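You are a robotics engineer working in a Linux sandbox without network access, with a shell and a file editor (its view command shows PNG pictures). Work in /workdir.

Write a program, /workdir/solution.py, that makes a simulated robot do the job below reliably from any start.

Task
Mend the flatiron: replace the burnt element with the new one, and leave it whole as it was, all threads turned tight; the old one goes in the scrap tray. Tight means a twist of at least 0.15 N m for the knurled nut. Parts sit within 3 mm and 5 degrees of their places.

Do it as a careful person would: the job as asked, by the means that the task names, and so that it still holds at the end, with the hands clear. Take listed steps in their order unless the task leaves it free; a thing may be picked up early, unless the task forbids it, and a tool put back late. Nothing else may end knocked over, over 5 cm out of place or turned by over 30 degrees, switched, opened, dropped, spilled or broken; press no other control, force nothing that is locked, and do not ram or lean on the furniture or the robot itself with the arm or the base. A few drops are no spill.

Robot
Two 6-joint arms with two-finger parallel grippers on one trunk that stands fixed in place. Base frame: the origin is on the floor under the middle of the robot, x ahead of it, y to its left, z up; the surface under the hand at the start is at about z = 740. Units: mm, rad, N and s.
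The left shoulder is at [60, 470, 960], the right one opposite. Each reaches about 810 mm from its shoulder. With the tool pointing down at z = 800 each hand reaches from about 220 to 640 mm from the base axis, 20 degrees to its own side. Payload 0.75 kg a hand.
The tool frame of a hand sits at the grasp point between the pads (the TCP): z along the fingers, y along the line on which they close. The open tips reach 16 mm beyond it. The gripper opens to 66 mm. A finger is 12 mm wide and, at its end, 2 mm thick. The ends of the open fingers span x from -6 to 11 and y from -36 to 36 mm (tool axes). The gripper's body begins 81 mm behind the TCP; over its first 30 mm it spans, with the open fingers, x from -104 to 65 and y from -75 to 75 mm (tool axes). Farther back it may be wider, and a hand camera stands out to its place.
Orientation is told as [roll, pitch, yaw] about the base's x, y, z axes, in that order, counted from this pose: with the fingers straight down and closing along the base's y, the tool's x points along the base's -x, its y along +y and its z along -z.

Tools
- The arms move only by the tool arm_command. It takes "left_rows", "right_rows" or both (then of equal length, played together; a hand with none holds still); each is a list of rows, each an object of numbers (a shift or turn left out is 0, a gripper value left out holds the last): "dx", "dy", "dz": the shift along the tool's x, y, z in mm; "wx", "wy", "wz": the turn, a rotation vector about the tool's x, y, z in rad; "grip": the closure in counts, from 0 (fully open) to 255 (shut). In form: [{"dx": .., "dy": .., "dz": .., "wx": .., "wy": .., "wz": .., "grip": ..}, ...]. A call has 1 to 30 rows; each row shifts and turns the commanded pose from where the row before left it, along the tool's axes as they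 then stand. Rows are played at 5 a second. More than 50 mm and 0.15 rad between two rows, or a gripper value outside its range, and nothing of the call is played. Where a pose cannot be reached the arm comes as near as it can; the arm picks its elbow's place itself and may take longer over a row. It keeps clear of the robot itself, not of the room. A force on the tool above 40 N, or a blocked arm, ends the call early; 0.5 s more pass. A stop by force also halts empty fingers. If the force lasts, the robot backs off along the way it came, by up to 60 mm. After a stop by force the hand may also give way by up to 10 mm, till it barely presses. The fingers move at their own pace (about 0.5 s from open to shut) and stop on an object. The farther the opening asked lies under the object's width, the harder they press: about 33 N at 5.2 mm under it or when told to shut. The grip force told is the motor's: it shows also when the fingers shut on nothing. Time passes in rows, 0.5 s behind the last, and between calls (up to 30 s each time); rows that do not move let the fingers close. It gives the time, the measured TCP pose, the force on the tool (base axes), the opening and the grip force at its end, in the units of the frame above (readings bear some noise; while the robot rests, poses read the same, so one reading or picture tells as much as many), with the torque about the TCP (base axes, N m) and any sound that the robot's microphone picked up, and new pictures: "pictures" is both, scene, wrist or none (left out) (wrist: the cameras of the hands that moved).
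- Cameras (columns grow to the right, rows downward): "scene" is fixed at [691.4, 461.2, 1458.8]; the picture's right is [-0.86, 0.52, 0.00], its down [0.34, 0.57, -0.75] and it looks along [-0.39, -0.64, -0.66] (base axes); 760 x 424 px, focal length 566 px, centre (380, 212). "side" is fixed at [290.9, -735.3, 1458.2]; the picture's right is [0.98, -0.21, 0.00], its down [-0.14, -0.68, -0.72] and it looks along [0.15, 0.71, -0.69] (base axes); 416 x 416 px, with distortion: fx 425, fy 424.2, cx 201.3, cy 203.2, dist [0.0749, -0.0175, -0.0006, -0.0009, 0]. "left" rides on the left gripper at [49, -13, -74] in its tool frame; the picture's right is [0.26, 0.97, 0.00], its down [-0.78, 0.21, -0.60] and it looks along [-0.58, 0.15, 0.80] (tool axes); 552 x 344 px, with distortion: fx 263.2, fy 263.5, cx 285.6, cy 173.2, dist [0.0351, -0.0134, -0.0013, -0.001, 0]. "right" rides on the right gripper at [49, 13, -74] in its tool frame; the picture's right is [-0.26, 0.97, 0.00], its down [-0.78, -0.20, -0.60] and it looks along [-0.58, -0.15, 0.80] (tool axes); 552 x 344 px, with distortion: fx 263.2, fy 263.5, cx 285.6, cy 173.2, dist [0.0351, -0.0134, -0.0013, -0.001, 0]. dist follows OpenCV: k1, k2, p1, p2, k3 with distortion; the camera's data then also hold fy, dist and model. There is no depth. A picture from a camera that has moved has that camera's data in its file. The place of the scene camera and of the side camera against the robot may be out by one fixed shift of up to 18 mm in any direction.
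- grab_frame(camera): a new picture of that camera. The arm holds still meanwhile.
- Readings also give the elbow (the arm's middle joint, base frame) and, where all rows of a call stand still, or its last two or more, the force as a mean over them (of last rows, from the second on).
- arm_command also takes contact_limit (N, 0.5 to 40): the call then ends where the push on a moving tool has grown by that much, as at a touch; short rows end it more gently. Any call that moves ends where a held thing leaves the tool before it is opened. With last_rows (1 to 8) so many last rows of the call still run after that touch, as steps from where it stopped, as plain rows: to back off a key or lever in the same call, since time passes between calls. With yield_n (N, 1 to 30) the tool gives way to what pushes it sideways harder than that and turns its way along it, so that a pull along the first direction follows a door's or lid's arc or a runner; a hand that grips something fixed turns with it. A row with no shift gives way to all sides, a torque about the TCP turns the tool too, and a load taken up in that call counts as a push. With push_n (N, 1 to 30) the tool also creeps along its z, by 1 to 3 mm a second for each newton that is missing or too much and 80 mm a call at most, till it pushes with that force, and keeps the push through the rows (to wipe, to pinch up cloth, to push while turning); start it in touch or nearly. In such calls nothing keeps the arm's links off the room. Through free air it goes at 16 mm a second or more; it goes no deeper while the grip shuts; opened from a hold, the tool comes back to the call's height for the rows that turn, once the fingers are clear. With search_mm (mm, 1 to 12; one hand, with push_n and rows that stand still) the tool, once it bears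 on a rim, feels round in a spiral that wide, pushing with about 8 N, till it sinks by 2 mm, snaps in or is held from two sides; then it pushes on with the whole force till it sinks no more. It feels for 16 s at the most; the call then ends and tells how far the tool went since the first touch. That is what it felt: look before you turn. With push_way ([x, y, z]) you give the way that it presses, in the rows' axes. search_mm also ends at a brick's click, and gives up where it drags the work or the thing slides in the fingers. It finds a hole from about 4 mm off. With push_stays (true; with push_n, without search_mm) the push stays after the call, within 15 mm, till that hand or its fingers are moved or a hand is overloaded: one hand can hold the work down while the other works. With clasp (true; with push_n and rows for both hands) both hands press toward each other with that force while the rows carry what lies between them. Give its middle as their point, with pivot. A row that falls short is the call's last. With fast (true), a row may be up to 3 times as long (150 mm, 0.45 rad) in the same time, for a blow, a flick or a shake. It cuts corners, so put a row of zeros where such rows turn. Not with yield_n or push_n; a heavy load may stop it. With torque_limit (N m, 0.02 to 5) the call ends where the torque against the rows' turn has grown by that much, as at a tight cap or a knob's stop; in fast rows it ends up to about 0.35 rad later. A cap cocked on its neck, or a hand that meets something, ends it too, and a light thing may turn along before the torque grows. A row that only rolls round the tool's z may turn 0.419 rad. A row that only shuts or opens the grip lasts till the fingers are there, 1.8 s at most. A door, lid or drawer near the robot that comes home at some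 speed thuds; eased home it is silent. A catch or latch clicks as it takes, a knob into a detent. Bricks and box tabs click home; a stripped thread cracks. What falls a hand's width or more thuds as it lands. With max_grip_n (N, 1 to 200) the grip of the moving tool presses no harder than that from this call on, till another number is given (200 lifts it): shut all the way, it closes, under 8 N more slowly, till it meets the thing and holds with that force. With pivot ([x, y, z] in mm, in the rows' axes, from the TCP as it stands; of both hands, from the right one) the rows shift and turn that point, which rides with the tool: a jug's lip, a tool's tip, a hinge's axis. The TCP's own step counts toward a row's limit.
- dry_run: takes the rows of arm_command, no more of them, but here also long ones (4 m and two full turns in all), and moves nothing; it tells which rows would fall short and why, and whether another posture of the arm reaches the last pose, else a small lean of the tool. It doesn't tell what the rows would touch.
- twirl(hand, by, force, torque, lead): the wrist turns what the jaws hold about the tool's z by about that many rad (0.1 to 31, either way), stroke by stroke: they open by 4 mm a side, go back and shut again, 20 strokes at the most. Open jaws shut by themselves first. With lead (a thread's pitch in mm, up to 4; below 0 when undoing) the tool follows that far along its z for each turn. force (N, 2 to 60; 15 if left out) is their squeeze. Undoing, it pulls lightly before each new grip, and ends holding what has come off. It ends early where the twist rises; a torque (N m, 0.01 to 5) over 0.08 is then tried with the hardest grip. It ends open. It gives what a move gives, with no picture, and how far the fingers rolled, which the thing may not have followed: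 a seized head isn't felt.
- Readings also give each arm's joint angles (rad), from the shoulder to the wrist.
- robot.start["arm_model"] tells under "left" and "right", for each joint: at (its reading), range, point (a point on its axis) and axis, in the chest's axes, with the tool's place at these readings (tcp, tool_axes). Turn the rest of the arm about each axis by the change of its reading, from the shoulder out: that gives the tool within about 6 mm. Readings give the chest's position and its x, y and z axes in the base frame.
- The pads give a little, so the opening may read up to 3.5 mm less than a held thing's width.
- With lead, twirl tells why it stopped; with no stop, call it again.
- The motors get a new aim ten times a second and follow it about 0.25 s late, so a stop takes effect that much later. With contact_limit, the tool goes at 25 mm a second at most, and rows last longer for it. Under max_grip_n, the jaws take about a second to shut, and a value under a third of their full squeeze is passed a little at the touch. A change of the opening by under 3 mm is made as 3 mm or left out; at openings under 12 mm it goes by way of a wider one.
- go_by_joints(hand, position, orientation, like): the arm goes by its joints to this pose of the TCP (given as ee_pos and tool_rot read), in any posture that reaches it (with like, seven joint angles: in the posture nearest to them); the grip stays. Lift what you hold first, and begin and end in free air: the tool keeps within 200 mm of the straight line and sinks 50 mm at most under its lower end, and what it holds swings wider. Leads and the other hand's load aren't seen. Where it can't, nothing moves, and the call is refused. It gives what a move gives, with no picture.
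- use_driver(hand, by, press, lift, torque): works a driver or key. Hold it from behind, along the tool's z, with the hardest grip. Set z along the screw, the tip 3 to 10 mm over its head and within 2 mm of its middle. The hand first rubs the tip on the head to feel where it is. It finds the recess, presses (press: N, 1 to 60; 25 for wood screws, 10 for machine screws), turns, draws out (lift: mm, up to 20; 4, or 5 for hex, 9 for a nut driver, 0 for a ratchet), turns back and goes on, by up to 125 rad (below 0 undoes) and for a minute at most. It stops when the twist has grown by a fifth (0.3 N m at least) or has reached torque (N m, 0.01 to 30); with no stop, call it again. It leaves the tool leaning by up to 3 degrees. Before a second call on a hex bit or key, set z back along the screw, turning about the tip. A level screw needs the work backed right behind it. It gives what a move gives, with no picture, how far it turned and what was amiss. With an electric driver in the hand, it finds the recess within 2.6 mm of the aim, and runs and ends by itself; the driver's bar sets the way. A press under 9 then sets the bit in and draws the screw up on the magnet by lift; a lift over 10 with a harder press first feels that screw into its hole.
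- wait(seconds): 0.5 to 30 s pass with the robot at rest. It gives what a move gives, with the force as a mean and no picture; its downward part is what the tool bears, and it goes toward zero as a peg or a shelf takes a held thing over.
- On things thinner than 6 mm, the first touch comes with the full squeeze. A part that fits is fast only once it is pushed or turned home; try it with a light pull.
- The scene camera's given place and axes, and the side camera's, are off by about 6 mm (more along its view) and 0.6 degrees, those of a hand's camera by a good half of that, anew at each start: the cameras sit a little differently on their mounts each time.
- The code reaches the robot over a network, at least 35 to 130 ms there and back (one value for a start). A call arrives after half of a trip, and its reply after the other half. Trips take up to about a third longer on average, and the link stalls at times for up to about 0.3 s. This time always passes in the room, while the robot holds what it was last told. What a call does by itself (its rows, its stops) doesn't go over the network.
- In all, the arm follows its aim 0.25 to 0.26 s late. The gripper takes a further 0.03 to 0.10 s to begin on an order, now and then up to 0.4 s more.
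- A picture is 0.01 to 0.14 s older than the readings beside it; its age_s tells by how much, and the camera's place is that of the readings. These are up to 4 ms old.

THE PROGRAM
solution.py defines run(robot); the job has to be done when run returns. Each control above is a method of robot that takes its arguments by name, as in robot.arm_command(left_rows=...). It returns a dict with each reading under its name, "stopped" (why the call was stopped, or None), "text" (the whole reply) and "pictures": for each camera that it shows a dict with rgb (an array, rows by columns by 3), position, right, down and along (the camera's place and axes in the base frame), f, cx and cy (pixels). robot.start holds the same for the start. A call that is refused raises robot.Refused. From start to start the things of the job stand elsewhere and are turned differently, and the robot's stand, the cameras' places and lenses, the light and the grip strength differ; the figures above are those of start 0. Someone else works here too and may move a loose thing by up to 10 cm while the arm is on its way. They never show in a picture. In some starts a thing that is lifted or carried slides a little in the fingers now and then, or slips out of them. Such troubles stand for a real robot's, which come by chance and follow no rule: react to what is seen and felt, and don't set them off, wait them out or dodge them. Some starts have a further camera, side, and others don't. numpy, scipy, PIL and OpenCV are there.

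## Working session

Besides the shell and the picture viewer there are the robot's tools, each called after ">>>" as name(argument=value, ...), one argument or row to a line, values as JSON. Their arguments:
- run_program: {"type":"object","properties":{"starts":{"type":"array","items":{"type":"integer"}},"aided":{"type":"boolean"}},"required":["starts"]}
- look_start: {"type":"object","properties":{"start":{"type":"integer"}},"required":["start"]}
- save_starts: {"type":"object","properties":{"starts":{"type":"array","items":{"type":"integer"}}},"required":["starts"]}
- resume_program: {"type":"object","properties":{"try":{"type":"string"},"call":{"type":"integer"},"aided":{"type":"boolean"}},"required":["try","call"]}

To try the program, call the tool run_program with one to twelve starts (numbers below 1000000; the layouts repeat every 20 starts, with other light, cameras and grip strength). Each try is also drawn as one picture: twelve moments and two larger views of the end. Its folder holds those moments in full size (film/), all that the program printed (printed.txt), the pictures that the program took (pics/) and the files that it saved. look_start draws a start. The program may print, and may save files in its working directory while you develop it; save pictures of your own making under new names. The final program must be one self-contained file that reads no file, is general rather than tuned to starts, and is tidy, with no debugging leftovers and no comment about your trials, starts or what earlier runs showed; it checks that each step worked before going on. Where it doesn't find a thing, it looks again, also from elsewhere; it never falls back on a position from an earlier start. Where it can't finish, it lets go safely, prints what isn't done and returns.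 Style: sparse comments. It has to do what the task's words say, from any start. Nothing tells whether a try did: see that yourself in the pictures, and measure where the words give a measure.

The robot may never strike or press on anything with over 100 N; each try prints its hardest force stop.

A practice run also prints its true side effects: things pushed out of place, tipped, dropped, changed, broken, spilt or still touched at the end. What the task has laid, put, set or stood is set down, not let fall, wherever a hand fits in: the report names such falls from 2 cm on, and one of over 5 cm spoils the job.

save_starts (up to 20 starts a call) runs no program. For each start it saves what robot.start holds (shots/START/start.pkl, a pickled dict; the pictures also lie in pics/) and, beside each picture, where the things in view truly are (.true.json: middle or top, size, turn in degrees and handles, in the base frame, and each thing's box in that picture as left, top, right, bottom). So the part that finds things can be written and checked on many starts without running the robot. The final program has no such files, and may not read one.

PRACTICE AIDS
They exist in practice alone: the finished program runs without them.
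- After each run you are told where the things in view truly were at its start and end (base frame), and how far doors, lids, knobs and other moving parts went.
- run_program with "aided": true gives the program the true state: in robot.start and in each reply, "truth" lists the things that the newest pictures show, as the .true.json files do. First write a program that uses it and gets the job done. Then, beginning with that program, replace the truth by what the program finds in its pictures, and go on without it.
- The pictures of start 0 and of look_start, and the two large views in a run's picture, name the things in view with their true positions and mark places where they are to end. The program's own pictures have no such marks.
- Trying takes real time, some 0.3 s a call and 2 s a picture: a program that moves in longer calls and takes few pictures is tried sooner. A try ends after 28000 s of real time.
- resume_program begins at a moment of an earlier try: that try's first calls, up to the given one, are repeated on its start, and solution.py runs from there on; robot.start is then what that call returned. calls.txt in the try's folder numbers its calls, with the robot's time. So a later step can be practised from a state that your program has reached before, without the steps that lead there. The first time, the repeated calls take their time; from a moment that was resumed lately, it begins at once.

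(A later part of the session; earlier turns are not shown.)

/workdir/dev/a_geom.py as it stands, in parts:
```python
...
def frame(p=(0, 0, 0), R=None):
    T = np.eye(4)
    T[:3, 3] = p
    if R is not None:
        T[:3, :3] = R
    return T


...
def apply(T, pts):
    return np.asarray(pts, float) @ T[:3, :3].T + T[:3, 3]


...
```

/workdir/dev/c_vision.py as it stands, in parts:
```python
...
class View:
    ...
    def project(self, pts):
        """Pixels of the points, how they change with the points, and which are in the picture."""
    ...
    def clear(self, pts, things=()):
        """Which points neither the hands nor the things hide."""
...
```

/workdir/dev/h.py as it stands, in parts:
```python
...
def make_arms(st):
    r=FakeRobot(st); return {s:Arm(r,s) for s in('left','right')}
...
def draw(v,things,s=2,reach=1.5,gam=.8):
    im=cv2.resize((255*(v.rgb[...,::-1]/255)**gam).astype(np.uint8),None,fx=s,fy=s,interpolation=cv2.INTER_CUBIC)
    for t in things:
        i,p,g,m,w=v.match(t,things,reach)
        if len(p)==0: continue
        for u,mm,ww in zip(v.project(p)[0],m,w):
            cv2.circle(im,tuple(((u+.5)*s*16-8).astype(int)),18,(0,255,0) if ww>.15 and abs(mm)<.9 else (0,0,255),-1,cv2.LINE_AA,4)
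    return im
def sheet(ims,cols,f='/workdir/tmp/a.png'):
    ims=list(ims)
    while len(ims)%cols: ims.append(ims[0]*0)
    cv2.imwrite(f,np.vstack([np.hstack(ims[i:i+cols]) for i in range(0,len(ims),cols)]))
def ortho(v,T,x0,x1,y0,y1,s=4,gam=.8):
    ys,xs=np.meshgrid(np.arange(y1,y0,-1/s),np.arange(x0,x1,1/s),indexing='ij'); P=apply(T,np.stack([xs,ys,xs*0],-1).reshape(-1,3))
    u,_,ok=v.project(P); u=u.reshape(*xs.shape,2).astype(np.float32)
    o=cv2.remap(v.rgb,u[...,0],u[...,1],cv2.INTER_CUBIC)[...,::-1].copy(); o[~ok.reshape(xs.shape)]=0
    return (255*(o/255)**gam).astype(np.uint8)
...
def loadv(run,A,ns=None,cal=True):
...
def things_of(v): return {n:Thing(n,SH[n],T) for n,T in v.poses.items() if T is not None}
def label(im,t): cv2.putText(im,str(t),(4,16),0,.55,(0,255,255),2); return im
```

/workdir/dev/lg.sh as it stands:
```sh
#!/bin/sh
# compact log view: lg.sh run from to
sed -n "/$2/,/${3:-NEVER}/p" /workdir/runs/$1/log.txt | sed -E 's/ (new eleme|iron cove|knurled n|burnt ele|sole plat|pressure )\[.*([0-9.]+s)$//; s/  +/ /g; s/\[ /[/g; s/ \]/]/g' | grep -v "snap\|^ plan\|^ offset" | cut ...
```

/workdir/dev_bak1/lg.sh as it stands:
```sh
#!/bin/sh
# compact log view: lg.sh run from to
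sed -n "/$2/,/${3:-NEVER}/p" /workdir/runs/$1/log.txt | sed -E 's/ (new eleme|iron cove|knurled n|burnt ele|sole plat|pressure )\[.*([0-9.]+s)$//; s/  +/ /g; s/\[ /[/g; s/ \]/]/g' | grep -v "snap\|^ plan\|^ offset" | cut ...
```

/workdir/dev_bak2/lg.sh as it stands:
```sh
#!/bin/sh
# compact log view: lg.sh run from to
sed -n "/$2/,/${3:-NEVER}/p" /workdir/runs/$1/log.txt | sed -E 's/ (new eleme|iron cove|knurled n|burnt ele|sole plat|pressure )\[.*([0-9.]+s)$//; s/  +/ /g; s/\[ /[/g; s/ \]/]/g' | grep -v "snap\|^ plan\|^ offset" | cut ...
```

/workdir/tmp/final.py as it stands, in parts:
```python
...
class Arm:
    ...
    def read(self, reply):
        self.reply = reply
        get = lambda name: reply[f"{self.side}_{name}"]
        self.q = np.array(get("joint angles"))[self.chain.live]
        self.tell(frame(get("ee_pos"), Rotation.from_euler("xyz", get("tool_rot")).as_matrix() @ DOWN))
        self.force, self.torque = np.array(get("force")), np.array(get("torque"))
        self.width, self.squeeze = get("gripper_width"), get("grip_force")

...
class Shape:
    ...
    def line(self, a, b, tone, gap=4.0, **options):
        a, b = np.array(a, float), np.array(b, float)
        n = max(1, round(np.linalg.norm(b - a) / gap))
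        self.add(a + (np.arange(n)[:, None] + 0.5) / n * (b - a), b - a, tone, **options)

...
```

>>> run_program(
  starts=[243,245,247,252,254,256,300,305,307,312,314,301],
  aided=true,
)

```text
start 243: the program ran to its end; ended at 1220 s after 573 calls; force stops 0; side effects: none; picture: runs/028_start243/film.png
truly, at the start (base frame, mm): new element middle [360.0, 206.0, 773.0], turned -90.0 degrees; iron cover middle [360.0, -38.0, 804.0], turned -90.0 degrees; knurled nut middle [360.0, -102.0, 802.0], turned -90.0 degrees; knurled nut middle [360.0, 53.0, 802.0], turned -90.0 degrees; scrap top [420.0, -243.0, 756.0], turned -90.0 degrees; sole plate middle [360.0, -38.0, 779.0], turned -90.0 degrees; iron repair board middle [420.0, 0.0, 751.0], turned -90.0 degrees; scrap tray middle [420.0, -243.0, 763.0], turned -90.0 degrees; thread cop middle [390.0, 375.0, 775.0], turned -90.0 degrees; wedge pusher middle [472.0, 375.0, 791.0], turned -90.0 degrees; binding tape roll middle [308.0, 375.0, 750.0], turned -90.0 degrees; coil drift middle [532.0, 375.0, 803.0], turned -90.0 degrees; flatiron leaflet middle [685.0, -21.0, 873.0], turned -92.0 degrees; tool stand middle [502.0, 375.0, 754.0], turned -90.0 degrees
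truly, at the end (base frame, mm): new element middle [360.0, -34.0, 773.0], turned -89.0 degrees; iron cover middle [361.0, -37.0, 804.0], turned -90.0 degrees; knurled nut middle [361.0, -102.0, 802.0], turned -151.0 degrees; knurled nut middle [360.0, 53.0, 802.0], turned -100.0 degrees; burnt element middle [420.0, -242.0, 767.0], turned -179.0 degrees; scrap top [420.0, -242.0, 756.0], turned -90.0 degrees; thread cop middle [390.0, 375.0, 775.0], turned -90.0 degrees; wedge pusher middle [472.0, 375.0, 791.0], turned -90.0 degrees; binding tape roll middle [308.0, 375.0, 750.0], turned -90.0 degrees; coil drift middle [532.0, 375.0, 803.0], turned -90.0 degrees; tool stand middle [502.0, 375.0, 754.0], turned -90.0 degrees; scrap tray middle [420.0, -242.0, 763.0], turned -90.0 degrees; caddy middle [430.0, 550.0, 790.0], turned -90.0 degrees; caddy leaflet middle [734.0, 470.0, 873.0], turned -90.0 degrees
the cover slipped out of the fingers; trying again
done

start 245: the program ran to its end; ended at 683 s after 276 calls; force stops 0; side effects: none; picture: runs/028_start245/film.png
truly, at the start (base frame, mm): new element middle [460.0, 206.0, 773.0], turned -90.0 degrees; iron cover middle [460.0, -38.0, 804.0], turned -90.0 degrees; knurled nut middle [460.0, -102.0, 802.0], turned -90.0 degrees; knurled nut middle [460.0, 53.0, 802.0], turned -90.0 degrees; scrap top [520.0, -243.0, 756.0], turned -90.0 degrees; scrap tray middle [520.0, -243.0, 763.0], turned -90.0 degrees; sole plate middle [460.0, -39.0, 779.0], turned -90.0 degrees; iron repair board middle [520.0, 0.0, 751.0], turned -90.0 degrees; binding tape roll middle [408.0, 375.0, 750.0], turned -90.0 degrees; thread cop middle [490.0, 375.0, 775.0], turned -90.0 degrees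; wedge pusher middle [572.0, 375.0, 791.0], turned -90.0 degrees
truly, at the end (base frame, mm): new element middle [460.0, 206.0, 773.0], turned -90.0 degrees; pressure plate middle [519.0, -242.0, 766.0], turned -179.0 degrees; iron cover middle [589.0, 182.0, 794.0], turned -90.0 degrees; knurled nut middle [387.0, -107.0, 760.0], turned 166.0 degrees; knurled nut middle [505.0, 114.0, 760.0], turned -146.0 degrees; burnt element middle [557.0, -95.0, 767.0], turned -139.0 degrees; scrap top [520.0, -243.0, 756.0], turned -90.0 degrees; sole plate middle [459.0, -39.0, 779.0], turned -90.0 degrees; iron repair board middle [520.0, 0.0, 751.0], turned -90.0 degrees; scrap tray middle [520.0, -243.0, 763.0], turned -90.0 degrees; flatiron leaflet middle [822.0, 20.0, 873.0], turned -89.0 degrees
failed at 5 take out the burnt element Trouble('the burnt element was not found')

start 247: the program ran to its end; ended at 1207 s after 569 calls; force stops 0; side effects: none; picture: runs/028_start247/film.png
truly, at the start (base frame, mm): new element middle [360.0, 256.0, 773.0], turned -90.0 degrees; iron cover middle [360.0, 12.0, 804.0], turned -90.0 degrees; knurled nut middle [360.0, -52.0, 802.0], turned -90.0 degrees; knurled nut middle [360.0, 103.0, 802.0], turned -90.0 degrees; scrap top [420.0, -193.0, 756.0], turned -90.0 degrees; scrap tray middle [420.0, -193.0, 763.0], turned -90.0 degrees; sole plate middle [360.0, 11.0, 779.0], turned -90.0 degrees; iron repair board middle [420.0, 50.0, 751.0], turned -90.0 degrees; wedge pusher middle [472.0, 425.0, 791.0], turned -90.0 degrees; thread cop middle [390.0, 425.0, 775.0], turned -90.0 degrees; coil drift middle [532.0, 425.0, 803.0], turned -90.0 degrees; binding tape roll middle [308.0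, 425.0, 750.0], turned -90.0 degrees; tool stand middle [502.0, 425.0, 754.0], turned -90.0 degrees; flatiron leaflet middle [713.0, 60.0, 873.0], turned -90.0 degrees
truly, at the end (base frame, mm): new element middle [360.0, 14.0, 773.0], turned -91.0 degrees; iron cover middle [360.0, 12.0, 804.0], turned -91.0 degrees; knurled nut middle [359.0, -53.0, 802.0], turned 166.0 degrees; knurled nut middle [362.0, 102.0, 802.0], turned -118.0 degrees; burnt element middle [420.0, -192.0, 767.0], turned 180.0 degrees; scrap top [420.0, -193.0, 756.0], turned -90.0 degrees; thread cop middle [390.0, 425.0, 775.0], turned -90.0 degrees; wedge pusher middle [472.0, 425.0, 791.0], turned -90.0 degrees; binding tape roll middle [308.0, 425.0, 750.0], turned -90.0 degrees; coil drift middle [532.0, 425.0, 803.0], turned -90.0 degrees; tool stand middle [502.0, 425.0, 754.0], turned -90.0 degrees; duster middle [403.0, 613.0, 771.0], its own corners [[386.0, 615.0, 751.0], [421.0, 527.0, 764.0], [403.0, 654.0, 767.0], [433.0, 712.0, 768.0]], 18% lying open; caddy middle [430.0, 600.0, 790.0], turned -90.0 degrees; scrap tray middle [420.0, -193.0, 763.0], turned -90.0 degrees; caddy leaflet middle [734.0, 520.0, 873.0], turned -90.0 degrees
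the new element slipped out of the fingers; trying again
the pressure plate has moved; trying again
done

start 252: the program ran to its end; ended at 1502 s after 698 calls; force stops 0; side effects: none; picture: runs/028_start252/film.png
truly, at the start (base frame, mm): new element middle [460.0, 106.0, 773.0], turned -90.0 degrees; iron cover middle [460.0, -138.0, 804.0], turned -90.0 degrees; knurled nut middle [460.0, -202.0, 802.0], turned -90.0 degrees; knurled nut middle [460.0, -47.0, 802.0], turned -90.0 degrees; scrap top [520.0, -343.0, 756.0], turned -90.0 degrees; sole plate middle [460.0, -139.0, 779.0], turned -90.0 degrees; iron repair board middle [520.0, -100.0, 751.0], turned -90.0 degrees; binding tape roll middle [408.0, 275.0, 750.0], turned -90.0 degrees; thread cop middle [490.0, 275.0, 775.0], turned -90.0 degrees; scrap tray middle [520.0, -343.0, 763.0], turned -90.0 degrees
truly, at the end (base frame, mm): new element middle [460.0, -133.0, 773.0], turned -90.0 degrees; iron cover middle [460.0, -135.0, 804.0], turned -90.0 degrees; knurled nut middle [461.0, -200.0, 802.0], turned 78.0 degrees; knurled nut middle [461.0, -45.0, 802.0], turned 73.0 degrees; burnt element middle [521.0, -340.0, 767.0], turned 180.0 degrees; scrap top [521.0, -342.0, 756.0], turned -90.0 degrees; duster middle [503.0, 463.0, 771.0], its own corners [[486.0, 465.0, 751.0], [521.0, 377.0, 764.0], [503.0, 504.0, 767.0], [533.0, 562.0, 768.0]], 18% lying open; binding tape roll middle [408.0, 275.0, 750.0], turned -90.0 degrees; thread cop middle [490.0, 275.0, 775.0], turned -90.0 degrees; scrap tray middle [521.0, -342.0, 763.0], turned -90.0 degrees; wedge pusher middle [572.0, 275.0, 791.0], turned -90.0 degrees; caddy middle [530.0, 450.0, 790.0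], turned -90.0 degrees; coil drift middle [632.0, 275.0, 803.0], turned -90.0 degrees; tool stand middle [602.0, 275.0, 754.0], turned -90.0 degrees; sole plate middle [461.0, -136.0, 779.0], turned -90.0 degrees; iron repair board middle [521.0, -99.0, 751.0], turned -90.0 degrees
the pressure plate slipped out of the fingers; trying again
the burnt element slipped out of the fingers; trying again
done

start 254: the program ran to its end; ended at 1294 s after 592 calls; force stops 0; side effects: none; picture: runs/028_start254/film.png
truly, at the start (base frame, mm): new element middle [460.0, 106.0, 773.0], turned -90.0 degrees; iron cover middle [460.0, -138.0, 804.0], turned -90.0 degrees; knurled nut middle [460.0, -202.0, 802.0], turned -90.0 degrees; knurled nut middle [460.0, -47.0, 802.0], turned -90.0 degrees; scrap top [520.0, -343.0, 756.0], turned -90.0 degrees; sole plate middle [460.0, -139.0, 779.0], turned -90.0 degrees; scrap tray middle [520.0, -343.0, 763.0], turned -90.0 degrees; iron repair board middle [520.0, -100.0, 751.0], turned -90.0 degrees; binding tape roll middle [408.0, 275.0, 750.0], turned -90.0 degrees; thread cop middle [490.0, 275.0, 775.0], turned -90.0 degrees; wedge pusher middle [572.0, 275.0, 791.0], turned -90.0 degrees; coil drift middle [632.0, 275.0, 803.0], turned -90.0 degrees; tool stand middle [602.0, 275.0, 754.0], turned -90.0 degrees
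truly, at the end (base frame, mm): new element middle [460.0, -132.0, 773.0], turned -91.0 degrees; iron cover middle [461.0, -135.0, 804.0], turned -91.0 degrees; knurled nut middle [460.0, -199.0, 802.0], turned -106.0 degrees; knurled nut middle [462.0, -44.0, 802.0], turned -148.0 degrees; burnt element middle [526.0, -339.0, 767.0], turned 179.0 degrees; scrap top [521.0, -341.0, 756.0], turned -90.0 degrees; duster middle [503.0, 463.0, 771.0], its own corners [[486.0, 465.0, 751.0], [521.0, 377.0, 764.0], [503.0, 504.0, 767.0], [533.0, 562.0, 768.0]], 18% lying open; binding tape roll middle [408.0, 275.0, 750.0], turned -90.0 degrees; thread cop middle [490.0, 275.0, 775.0], turned -90.0 degrees; scrap tray middle [521.0, -341.0, 763.0], turned -90.0 degrees; wedge pusher middle [572.0, 275.0, 791.0], turned -90.0 degrees; caddy middle [530.0, 450.0, 790.0], turned -90.0 degrees; coil drift middle [632.0, 275.0, 803.0], turned -90.0 degrees; tool stand middle [602.0, 275.0, 754.0], turned -90.0 degrees; sole plate middle [461.0, -136.0, 779.0], turned -90.0 degrees
the cover jams on the studs; trying again
done

start 256: the program ran to its end; ended at 647 s after 261 calls; force stops 0; side effects: none; picture: runs/028_start256/film.png
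truly, at the start (base frame, mm): new element middle [410.0, 156.0, 773.0], turned -90.0 degrees; iron cover middle [410.0, -88.0, 804.0], turned -90.0 degrees; knurled nut middle [410.0, -152.0, 802.0], turned -90.0 degrees; knurled nut middle [410.0, 3.0, 802.0], turned -90.0 degrees; scrap top [470.0, -293.0, 756.0], turned -90.0 degrees; sole plate middle [410.0, -89.0, 779.0], turned -90.0 degrees; scrap tray middle [470.0, -293.0, 763.0], turned -90.0 degrees; iron repair board middle [470.0, -50.0, 751.0], turned -90.0 degrees; thread cop middle [440.0, 325.0, 775.0], turned -90.0 degrees; binding tape roll middle [358.0, 325.0, 750.0], turned -90.0 degrees; wedge pusher middle [522.0, 325.0, 791.0], turned -90.0 degrees; coil drift middle [582.0, 325.0, 803.0], turned -90.0 degrees; tool stand middle [552.0, 325.0, 754.0], turned -90.0 degrees
truly, at the end (base frame, mm): new element middle [410.0, 156.0, 773.0], turned -90.0 degrees; pressure plate middle [509.0, -146.0, 767.0], turned -139.0 degrees; iron cover middle [541.0, 68.0, 794.0], turned -90.0 degrees; knurled nut middle [338.0, -160.0, 760.0], turned -142.0 degrees; knurled nut middle [456.0, 63.0, 760.0], turned -151.0 degrees; burnt element middle [410.0, -85.0, 773.0], turned -91.0 degrees; scrap top [470.0, -293.0, 756.0], turned -90.0 degrees; sole plate middle [410.0, -89.0, 779.0], turned -90.0 degrees; iron repair board middle [470.0, -50.0, 751.0], turned -90.0 degrees; scrap tray middle [470.0, -293.0, 763.0], turned -90.0 degrees; flatiron leaflet middle [786.0, -57.0, 873.0], turned -86.0 degrees; thread cop middle [440.0, 325.0, 775.0], turned -90.0 degrees
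failed at 4 take off the pressure plate Trouble('the pressure plate was not found')

start 300: the program ran to its end; ended at 1250 s after 563 calls; force stops 0; side effects: none; picture: runs/028_start300/film.png
truly, at the start (base frame, mm): new element middle [360.0, 106.0, 773.0], turned -90.0 degrees; iron cover middle [360.0, -138.0, 804.0], turned -90.0 degrees; knurled nut middle [360.0, -202.0, 802.0], turned -90.0 degrees; knurled nut middle [360.0, -47.0, 802.0], turned -90.0 degrees; scrap top [420.0, -343.0, 756.0], turned -90.0 degrees; scrap tray middle [420.0, -343.0, 763.0], turned -90.0 degrees; sole plate middle [360.0, -139.0, 779.0], turned -90.0 degrees; iron repair board middle [420.0, -100.0, 751.0], turned -90.0 degrees; thread cop middle [390.0, 275.0, 775.0], turned -90.0 degrees; binding tape roll middle [308.0, 275.0, 750.0], turned -90.0 degrees; wedge pusher middle [472.0, 275.0, 791.0], turned -90.0 degrees; coil drift middle [532.0, 275.0, 803.0], turned -90.0 degrees
truly, at the end (base frame, mm): new element middle [359.0, -134.0, 773.0], turned -90.0 degrees; iron cover middle [359.0, -136.0, 804.0], turned -90.0 degrees; knurled nut middle [360.0, -201.0, 802.0], turned -63.0 degrees; knurled nut middle [360.0, -46.0, 802.0], turned 162.0 degrees; burnt element middle [423.0, -342.0, 767.0], turned -179.0 degrees; scrap top [420.0, -342.0, 756.0], turned -90.0 degrees; duster middle [403.0, 463.0, 771.0], its own corners [[386.0, 465.0, 751.0], [421.0, 377.0, 764.0], [403.0, 504.0, 767.0], [433.0, 562.0, 768.0]], 18% lying open; thread cop middle [390.0, 275.0, 775.0], turned -90.0 degrees; scrap tray middle [420.0, -342.0, 763.0], turned -90.0 degrees; wedge pusher middle [472.0, 275.0, 791.0], turned -90.0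 degrees; caddy middle [430.0, 450.0, 790.0], turned -90.0 degrees; binding tape roll middle [308.0, 275.0, 750.0], turned -90.0 degrees; coil drift middle [532.0, 275.0, 803.0], turned -90.0 degrees; tool stand middle [502.0, 275.0, 754.0], turned -90.0 degrees; sole plate middle [360.0, -137.0, 779.0], turned -90.0 degrees; iron repair board middle [420.0, -99.0, 751.0], turned -90.0 degrees
done

start 305: the program ran to its end; ended at 710 s after 300 calls; force stops 0; side effects: none; picture: runs/028_start305/film.png
truly, at the start (base frame, mm): new element middle [460.0, 206.0, 773.0], turned -90.0 degrees; iron cover middle [460.0, -38.0, 804.0], turned -90.0 degrees; knurled nut middle [460.0, -102.0, 802.0], turned -90.0 degrees; knurled nut middle [460.0, 53.0, 802.0], turned -90.0 degrees; scrap top [520.0, -243.0, 756.0], turned -90.0 degrees; sole plate middle [460.0, -39.0, 779.0], turned -90.0 degrees; iron repair board middle [520.0, 0.0, 751.0], turned -90.0 degrees; binding tape roll middle [408.0, 375.0, 750.0], turned -90.0 degrees; thread cop middle [490.0, 375.0, 775.0], turned -90.0 degrees; wedge pusher middle [572.0, 375.0, 791.0], turned -90.0 degrees; scrap tray middle [520.0, -243.0, 763.0], turned -90.0 degrees; coil drift middle [632.0, 375.0, 803.0], turned -90.0 degrees
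truly, at the end (base frame, mm): new element middle [460.0, 206.0, 773.0], turned -90.0 degrees; pressure plate middle [518.0, -243.0, 766.0], turned 180.0 degrees; iron cover middle [591.0, 184.0, 794.0], turned -90.0 degrees; knurled nut middle [390.0, -106.0, 760.0], turned 154.0 degrees; knurled nut middle [504.0, 114.0, 760.0], turned -107.0 degrees; burnt element middle [555.0, -96.0, 767.0], turned -139.0 degrees; scrap top [520.0, -243.0, 756.0], turned -90.0 degrees; sole plate middle [459.0, -40.0, 779.0], turned -90.0 degrees; iron repair board middle [520.0, 0.0, 751.0], turned -90.0 degrees; scrap tray middle [520.0, -243.0, 763.0], turned -90.0 degrees; flatiron leaflet middle [822.0, 20.0, 873.0], turned -89.0 degrees
failed at 5 take out the burnt element Trouble('the burnt element was not found')

start 307: the program ran to its end; ended at 1185 s after 545 calls; force stops 0; side effects: none; picture: runs/028_start307/film.png
truly, at the start (base frame, mm): new element middle [360.0, 256.0, 773.0], turned -90.0 degrees; iron cover middle [360.0, 12.0, 804.0], turned -90.0 degrees; knurled nut middle [360.0, -52.0, 802.0], turned -90.0 degrees; knurled nut middle [360.0, 103.0, 802.0], turned -90.0 degrees; scrap top [420.0, -193.0, 756.0], turned -90.0 degrees; scrap tray middle [420.0, -193.0, 763.0], turned -90.0 degrees; sole plate middle [360.0, 11.0, 779.0], turned -90.0 degrees; wedge pusher middle [472.0, 425.0, 791.0], turned -90.0 degrees; iron repair board middle [420.0, 50.0, 751.0], turned -90.0 degrees; coil drift middle [532.0, 425.0, 803.0], turned -90.0 degrees; thread cop middle [390.0, 425.0, 775.0], turned -90.0 degrees; tool stand middle [502.0, 425.0, 754.0], turned -90.0 degrees; binding tape roll middle [308.0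, 425.0, 750.0], turned -90.0 degrees; flatiron leaflet middle [713.0, 60.0, 873.0], turned -90.0 degrees; duster middle [403.0, 613.0, 771.0], its own corners [[386.0, 615.0, 751.0], [421.0, 527.0, 764.0], [403.0, 654.0, 767.0], [433.0, 712.0, 768.0]], 18% lying open
truly, at the end (base frame, mm): new element middle [360.0, 13.0, 773.0], turned -90.0 degrees; iron cover middle [360.0, 10.0, 804.0], turned -91.0 degrees; knurled nut middle [359.0, -54.0, 802.0], turned -165.0 degrees; knurled nut middle [361.0, 101.0, 802.0], turned -140.0 degrees; burnt element middle [420.0, -193.0, 767.0], turned 180.0 degrees; scrap top [420.0, -193.0, 756.0], turned -90.0 degrees; thread cop middle [390.0, 425.0, 775.0], turned -90.0 degrees; wedge pusher middle [472.0, 425.0, 791.0], turned -90.0 degrees; binding tape roll middle [308.0, 425.0, 750.0], turned -90.0 degrees; coil drift middle [532.0, 425.0, 803.0], turned -90.0 degrees; tool stand middle [502.0, 425.0, 754.0], turned -90.0 degrees; duster middle [403.0, 613.0, 771.0], its own corners [[386.0, 615.0, 751.0], [421.0, 527.0, 764.0], [403.0, 654.0, 767.0], [433.0, 712.0, 768.0]], 18% lying open; caddy middle [430.0, 600.0, 790.0], turned -90.0 degrees; scrap tray middle [420.0, -193.0, 763.0], turned -90.0 degrees; caddy leaflet middle [734.0, 520.0, 873.0], turned -90.0 degrees; iron repair board middle [420.0, 50.0, 751.0], turned -90.0 degrees
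done

start 312: the program ran to its end; ended at 1334 s after 606 calls; force stops 0; side effects: none; picture: runs/028_start312/film.png
truly, at the start (base frame, mm): new element middle [460.0, 106.0, 773.0], turned -90.0 degrees; iron cover middle [460.0, -138.0, 804.0], turned -90.0 degrees; knurled nut middle [460.0, -202.0, 802.0], turned -90.0 degrees; knurled nut middle [460.0, -47.0, 802.0], turned -90.0 degrees; scrap top [520.0, -343.0, 756.0], turned -90.0 degrees; sole plate middle [460.0, -138.0, 779.0], turned -90.0 degrees; iron repair board middle [520.0, -100.0, 751.0], turned -90.0 degrees; binding tape roll middle [408.0, 275.0, 750.0], turned -90.0 degrees; thread cop middle [490.0, 275.0, 775.0], turned -90.0 degrees; wedge pusher middle [572.0, 275.0, 791.0], turned -90.0 degrees; coil drift middle [632.0, 275.0, 803.0], turned -90.0 degrees; scrap tray middle [520.0, -343.0, 763.0], turned -90.0 degrees; tool stand middle [602.0, 275.0, 754.0], turned -90.0 degrees
truly, at the end (base frame, mm): new element middle [459.0, -135.0, 773.0], turned -89.0 degrees; iron cover middle [459.0, -137.0, 804.0], turned -89.0 degrees; knurled nut middle [460.0, -202.0, 802.0], turned 20.0 degrees; knurled nut middle [459.0, -47.0, 802.0], turned 61.0 degrees; burnt element middle [522.0, -341.0, 767.0], turned 180.0 degrees; scrap top [520.0, -343.0, 756.0], turned -90.0 degrees; duster middle [503.0, 463.0, 771.0], its own corners [[486.0, 465.0, 751.0], [521.0, 377.0, 764.0], [503.0, 504.0, 767.0], [533.0, 563.0, 768.0]], 18% lying open; binding tape roll middle [408.0, 275.0, 750.0], turned -90.0 degrees; thread cop middle [490.0, 275.0, 775.0], turned -90.0 degrees; scrap tray middle [520.0, -343.0, 763.0], turned -90.0 degrees; wedge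 pusher middle [572.0, 275.0, 791.0], turned -90.0 degrees; caddy middle [530.0, 450.0, 790.0], turned -90.0 degrees; coil drift middle [632.0, 275.0, 803.0], turned -90.0 degrees; tool stand middle [602.0, 275.0, 754.0], turned -90.0 degrees; sole plate middle [459.0, -139.0, 779.0], turned -90.0 degrees; iron repair board middle [520.0, -100.0, 751.0], turned -90.0 degrees
done

start 314: the program ran to its end; ended at 1433 s after 676 calls; force stops 0; side effects: none; picture: runs/028_start314/film.png
truly, at the start (base frame, mm): new element middle [460.0, 106.0, 773.0], turned -90.0 degrees; iron cover middle [460.0, -138.0, 804.0], turned -90.0 degrees; knurled nut middle [460.0, -202.0, 802.0], turned -90.0 degrees; knurled nut middle [460.0, -47.0, 802.0], turned -90.0 degrees; scrap top [520.0, -343.0, 756.0], turned -90.0 degrees; sole plate middle [460.0, -139.0, 779.0], turned -90.0 degrees; scrap tray middle [520.0, -343.0, 763.0], turned -90.0 degrees; iron repair board middle [520.0, -100.0, 751.0], turned -90.0 degrees; binding tape roll middle [408.0, 275.0, 750.0], turned -90.0 degrees; thread cop middle [490.0, 275.0, 775.0], turned -90.0 degrees; wedge pusher middle [572.0, 275.0, 791.0], turned -90.0 degrees
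truly, at the end (base frame, mm): new element middle [459.0, -134.0, 773.0], turned -90.0 degrees; iron cover middle [459.0, -137.0, 804.0], turned -91.0 degrees; knurled nut middle [458.0, -201.0, 802.0], turned 174.0 degrees; knurled nut middle [460.0, -46.0, 802.0], turned 121.0 degrees; burnt element middle [522.0, -339.0, 767.0], turned -179.0 degrees; scrap top [520.0, -343.0, 756.0], turned -90.0 degrees; duster middle [503.0, 463.0, 771.0], its own corners [[486.0, 465.0, 751.0], [521.0, 377.0, 764.0], [503.0, 504.0, 767.0], [533.0, 562.0, 768.0]], 18% lying open; binding tape roll middle [408.0, 275.0, 750.0], turned -90.0 degrees; thread cop middle [490.0, 275.0, 775.0], turned -90.0 degrees; scrap tray middle [520.0, -343.0, 763.0], turned -90.0 degrees; wedge pusher middle [572.0, 275.0, 791.0], turned -90.0 degrees; caddy middle [530.0, 450.0, 790.0], turned -90.0 degrees; coil drift middle [632.0, 275.0, 803.0], turned -90.0 degrees; tool stand middle [602.0, 275.0, 754.0], turned -90.0 degrees; sole plate middle [459.0, -138.0, 779.0], turned -91.0 degrees
done

start 301: the program ran to its end; ended at 1522 s after 749 calls; force stops 1, the hardest at 40 N; side effects: none; picture: runs/028_start301/film.png
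truly, at the start (base frame, mm): new element middle [360.0, 206.0, 773.0], turned -90.0 degrees; iron cover middle [360.0, -38.0, 804.0], turned -90.0 degrees; knurled nut middle [360.0, -102.0, 802.0], turned -90.0 degrees; knurled nut middle [360.0, 53.0, 802.0], turned -90.0 degrees; scrap top [420.0, -243.0, 756.0], turned -90.0 degrees; sole plate middle [360.0, -39.0, 779.0], turned -90.0 degrees; iron repair board middle [420.0, 0.0, 751.0], turned -90.0 degrees; scrap tray middle [420.0, -243.0, 763.0], turned -90.0 degrees; thread cop middle [390.0, 375.0, 775.0], turned -90.0 degrees; wedge pusher middle [472.0, 375.0, 791.0], turned -90.0 degrees; binding tape roll middle [308.0, 375.0, 750.0], turned -90.0 degrees; coil drift middle [532.0, 375.0, 803.0], turned -90.0 degrees; tool stand middle [502.0, 375.0, 754.0], turned -90.0 degrees; flatiron leaflet middle [713.0, 24.0, 873.0], turned -84.0 degrees
truly, at the end (base frame, mm): new element middle [360.0, -38.0, 773.0], turned -91.0 degrees; iron cover middle [361.0, -40.0, 804.0], turned -91.0 degrees; knurled nut middle [360.0, -105.0, 802.0], turned 132.0 degrees; knurled nut middle [362.0, 50.0, 802.0], turned -152.0 degrees; burnt element middle [420.0, -243.0, 767.0], turned -180.0 degrees; scrap top [420.0, -243.0, 756.0], turned -90.0 degrees; thread cop middle [390.0, 375.0, 775.0], turned -90.0 degrees; wedge pusher middle [472.0, 375.0, 791.0], turned -90.0 degrees; binding tape roll middle [308.0, 375.0, 750.0], turned -90.0 degrees; coil drift middle [532.0, 375.0, 803.0], turned -90.0 degrees; duster middle [403.0, 563.0, 771.0], its own corners [[386.0, 565.0, 751.0], [421.0, 477.0, 764.0], [403.0, 604.0, 767.0], [433.0, 662.0, 768.0]], 18% lying open; tool stand middle [502.0,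 375.0, 754.0], turned -90.0 degrees; caddy middle [430.0, 550.0, 790.0], turned -90.0 degrees; scrap tray middle [420.0, -243.0, 763.0], turned -90.0 degrees; caddy leaflet middle [734.0, 470.0, 873.0], turned -90.0 degrees
the new element slipped out of the fingers; trying again
the pressure plate has moved; trying again
the left arm was stopped: stopped in row 3 (left hand): the force on the tool passed its limit at 40 N (the readings are from after the stop); the commanded pose is now the measured one; trying again
done
```

```bash
cd /workdir; W=175 dev/lg.sh 028_start305 "step 5" | sed -E 's/ T \[[^]]*\]//' | sed -n '22,40p'; grep "search" runs/028_start305/log.txt | tail -7 | cut -c1-170; ls runs/028_start305/v | tail -24 | tr '\n' ' '; grep "refit\|search" runs/028_start256/log.txt | tail -10 | sed -E 's/new eleme[^ ]* //; s/knurled n[^ ]* //g; s/iron cove\[.*//; s/  +/ /g' | cut -c1-170
```

```text
 refit [245] True burnt element 0.92/100 [0.41 1.03 63.65 -0.44 -0.59 -0.11]
 lift 14.4s
#246 2436s t=601.5 2r r p [455.4 13. 848.1] e [0.1 -0.1 -2.4] [-0.4 0.5 0.1] F [1.4 1.6 -2.8] w 16.5 32.7 
#247 2440s t=604.2 10r r p [589.3 -64.9 849.3] e [2.1 -3.6 -1.2] [-0. 0.4 -0.5] F [-5.9 -4.6 0.4] w 16.5 32.5 
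#248 2442s t=605.6 4r r p [588.1 -62.1 810.9] e [1. -0.7 1.8] [0. -0.2 -0.1] F [0.9 0.8 1.7] w 16.5 33.5 
 refit [249] True burnt element 0.79/101 [63.67 106.12 36.92 0.03 0.13 -48.55]
#250 2447s t=607.1 2r r p [587.7 -62.4 783.5] e [0.6 -1.1 0.4] [-0. -0. -0.1] F [-0.7 -0.3 1.7] w 16.5 32.8 
#251 2452s t=608.7 5r r p [587.1 -60.7 775.3] e [0. 0.6 5.2] [0.1 0. -0.2] F [-5.6 -4.4 4.8] w 16.5 32.4 
#252 2457s t=610.5 1r r p [587. -60.7 775.2] e [-0.1 0.6 5.1] [0.1 0. -0.2] F [-2.9 -2.5 -0.5] w 33.7 0.1 
#253 2460s t=612.1 5r r p [570.6 -74.2 814.8] e [-0.5 0.1 -0.1] [-0. -0.2 0.] F [8.2 6.5 -2.4] w 33.7 0.0 
 release 8.5s
 refit [254] False burnt element 0.33/175 [62.81 105.33 0.51 0.01 0.01 -48.61]
#255 2462s t=613.4 3r r p [567.6 -75.2 878.] e [-2.5 -1. -3.1] [0.4 0.4 -0.2] F [-0.6 -0.6 -3.3] w 33.7 0.0 
#256 2465s t=615.8 9r r p [493. -72.5 896.7] e [-1.1 1.8 1.9] [0.6 -0. 0.1] F [-7.2 -7.3 -0.9] w 33.7 0.1 
#257 2467s t=617.6 1r r p [493. -72.5 896.7] e [-1.1 1.8 1.9] [0.6 -0. 0.1] F [1.7 1.9 1.] w 65.7 0.2 
#259 2473s t=621.0 13r r p [523.6 -142.9 894.4] e [-1.5 0.1 -0.5] [-0.3 0.3 -0.1] F [5.3 3.7 -0.9] w 65.7 0.0 
 search burnt element [258, 260] False [559.91 -85.93 751.09 0.01 0.01 -138.48] 0.33 moved [0. 0. 0.] 3.0s
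#261 2482s t=625.6 15r r p [434.7 -53.3 949.7] e [-0.3 2.1 -0.2] [-0.1 0.3 0.1] F [-4.6 -6. -2.4] w 65.7 0.0 
#263 2485s t=628.1 9r r p [474.8 -120.7 973.] e [0.8 -0.3 1.6] [0.3 -0. 0.1] F [-5.9 -5.6 -2.1] w 65.7 0.0 
  search burnt element [258, 260] False [ 559.91  -85.93  751.09    0.01    0.01 -138.48] 0.33 moved [0. 0. 0.] 3.0s
  search burnt element [266, 270, 272, 274] False [ 559.91  -85.93  751.09    0.01    0.01 -138.48] 0.33 moved [0. 0. 0.] 36.6s
  search burnt element [266, 270, 272, 274] False [ 559.91  -85.93  751.09    0.01    0.01 -138.48] 0.33 moved [0. 0. 0.] 42.0s
  search burnt element [266, 270, 272, 274] False [ 559.91  -85.93  751.09    0.01    0.01 -138.48] 0.33 moved [0. 0. 0.] 114.8s
  search burnt element [294, 296, 298, 300] False [ 559.91  -85.93  751.09    0.01    0.01 -138.48] 0.33 moved [0. 0. 0.] 73.3s
  search burnt element [294, 296, 298, 300] False [ 559.91  -85.93  751.09    0.01    0.01 -138.48] 0.33 moved [0. 0. 0.] 131.0s
  search burnt element [294, 296, 298, 300] False [ 559.91  -85.93  751.09    0.01    0.01 -138.48] 0.33 moved [0. 0. 0.] 166.5s
0235.pkl 0245.pkl 0249.pkl 0254.pkl 0258.pkl 0260.pkl 0262.pkl 0264.pkl 0266.pkl 0270.pkl 0272.pkl 0274.pkl 0277.pkl 0279.pkl 0281.pkl 0283.pkl 0285.pkl 0287.pkl 0290.pkl 0292.pkl 0294.pkl 0296.pkl 0298.pkl 0300.pkl  refit [206] True pressure plate 0.85/68 [-2.64 1.87 64.61 -0.39 -0.43 -0.5 ] pressure [412,-84,827]-90/0 
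 refit [210] True pressure plate 0.91/67 [ 62.08 106.06 42.51 -1.29 0.76 -49.18] pressure [508,-145,805]-139/1 
 refit [215] False pressure plate 0.38/136 [ 64.88 104.38 2.72 0.01 -0. -49.07] pressure [509,-146,767]-139/3 
 search pressure plate [219, 221] False [ 510.72 -141.2 752.99 0.01 -0. -139.07] 0.38 moved [0. 0. 0.] 0.9s
 search pressure plate [227, 231, 233, 235] False [ 510.72 -141.2 752.99 0.01 -0. -139.07] 0.38 moved [0. 0. 0.] 20.3s
 search pressure plate [227, 231, 233, 235] False [ 510.72 -141.2 752.99 0.01 -0. -139.07] 0.38 moved [0. 0. 0.] 41.2s
 search pressure plate [227, 231, 233, 235] False [ 510.72 -141.2 752.99 0.01 -0. -139.07] 0.38 moved [0. 0. 0.] 170.9s
 search pressure plate [255, 257, 259, 261] False [ 510.72 -141.2 752.99 0.01 -0. -139.07] 0.38 moved [0. 0. 0.] 38.2s
 search pressure plate [255, 257, 259, 261] False [ 510.72 -141.2 752.99 0.01 -0. -139.07] 0.38 moved [0. 0. 0.] 90.6s
 search pressure plate [255, 257, 259, 261] False [ 510.72 -141.2 752.99 0.01 -0. -139.07] 0.38 moved [0. 0. 0.] 267.7s
```

```bash
cd /workdir; cat > tmp/f4.py <<'E'
exec(open('/workdir/dev/h.py').read())
ims=[]
for run,ns,name in (('028_start305',(258,270),'burnt element'),('028_start256',(219,231),'pressure plate')):
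    A=make_arms(int(run[-3:])); V=loadv(run,A,ns)
    for v in V:
        S=things_of(v); ims+=[label(draw(v,[S[name]],s=1.5),v.n)]
sheet(ims,2)
E
python3 tmp/f4.py
```

```text
(no output)
```

View /workdir/tmp/a.png

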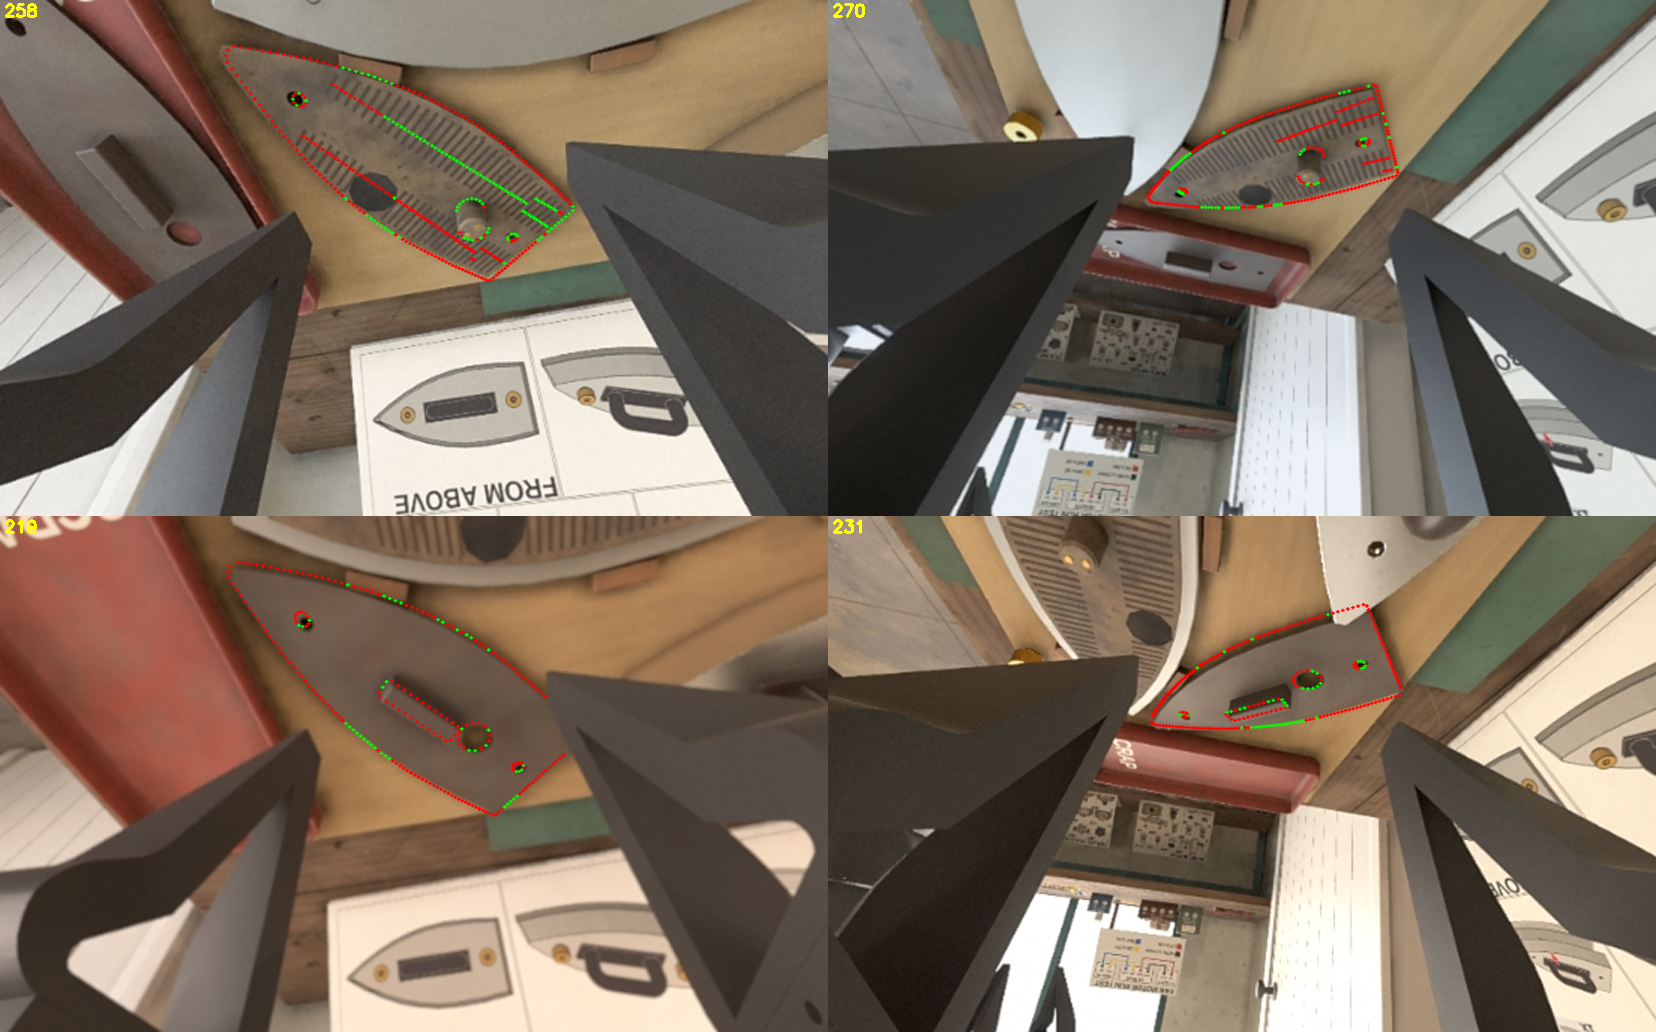

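```bash
cd /workdir; cat > tmp/f5.py <<'E'
exec(open('/workdir/dev/h.py').read())
run='028_start305'; A=make_arms(305); V=loadv(run,A,(258,260,262,264,266,270,272,274,277,279,281,283,285,287,290,292,294,296,298,300))
S=things_of(V[0]); B=S['sole'].pose
acc=[];
for v in V:
    o=ortho(v,B@frame((0,0,7)),-300,180,-100,100,s=3.4).astype(float)
    ys,xs=np.meshgrid(np.arange(100,-100,-1/3.4),np.arange(-300,180,1/3.4),indexing='ij'); P=apply(B@frame((0,0,7)),np.stack([xs,ys,xs*0],-1).reshape(-1,3))
    ok=(v.project(P)[2]&v.clear(P)).reshape(xs.shape); o[~ok]=np.nan; acc.append(o.astype(np.float32))
o=np.nan_to_num(np.nanmedian(np.array(acc),0)).astype(np.uint8)
for x in range(-300,180,20): cv2.line(o,(int((x+300)*3.4),0),(int((x+300)*3.4),o.shape[0] if x%100==0 else 12),(0,255,0),1)
for y in range(-100,100,10): cv2.line(o,(0,int((100-y)*3.4)),(o.shape[1] if y%50==0 else 12,int((100-y)*3.4)),(0,255,0),1)
cv2.imwrite('tmp/a.png',o)
E
python3 tmp/f5.py 2>&1 | grep -v Warn
```

```text
  o=np.nan_to_num(np.nanmedian(np.array(acc),0)).astype(np.uint8)
```

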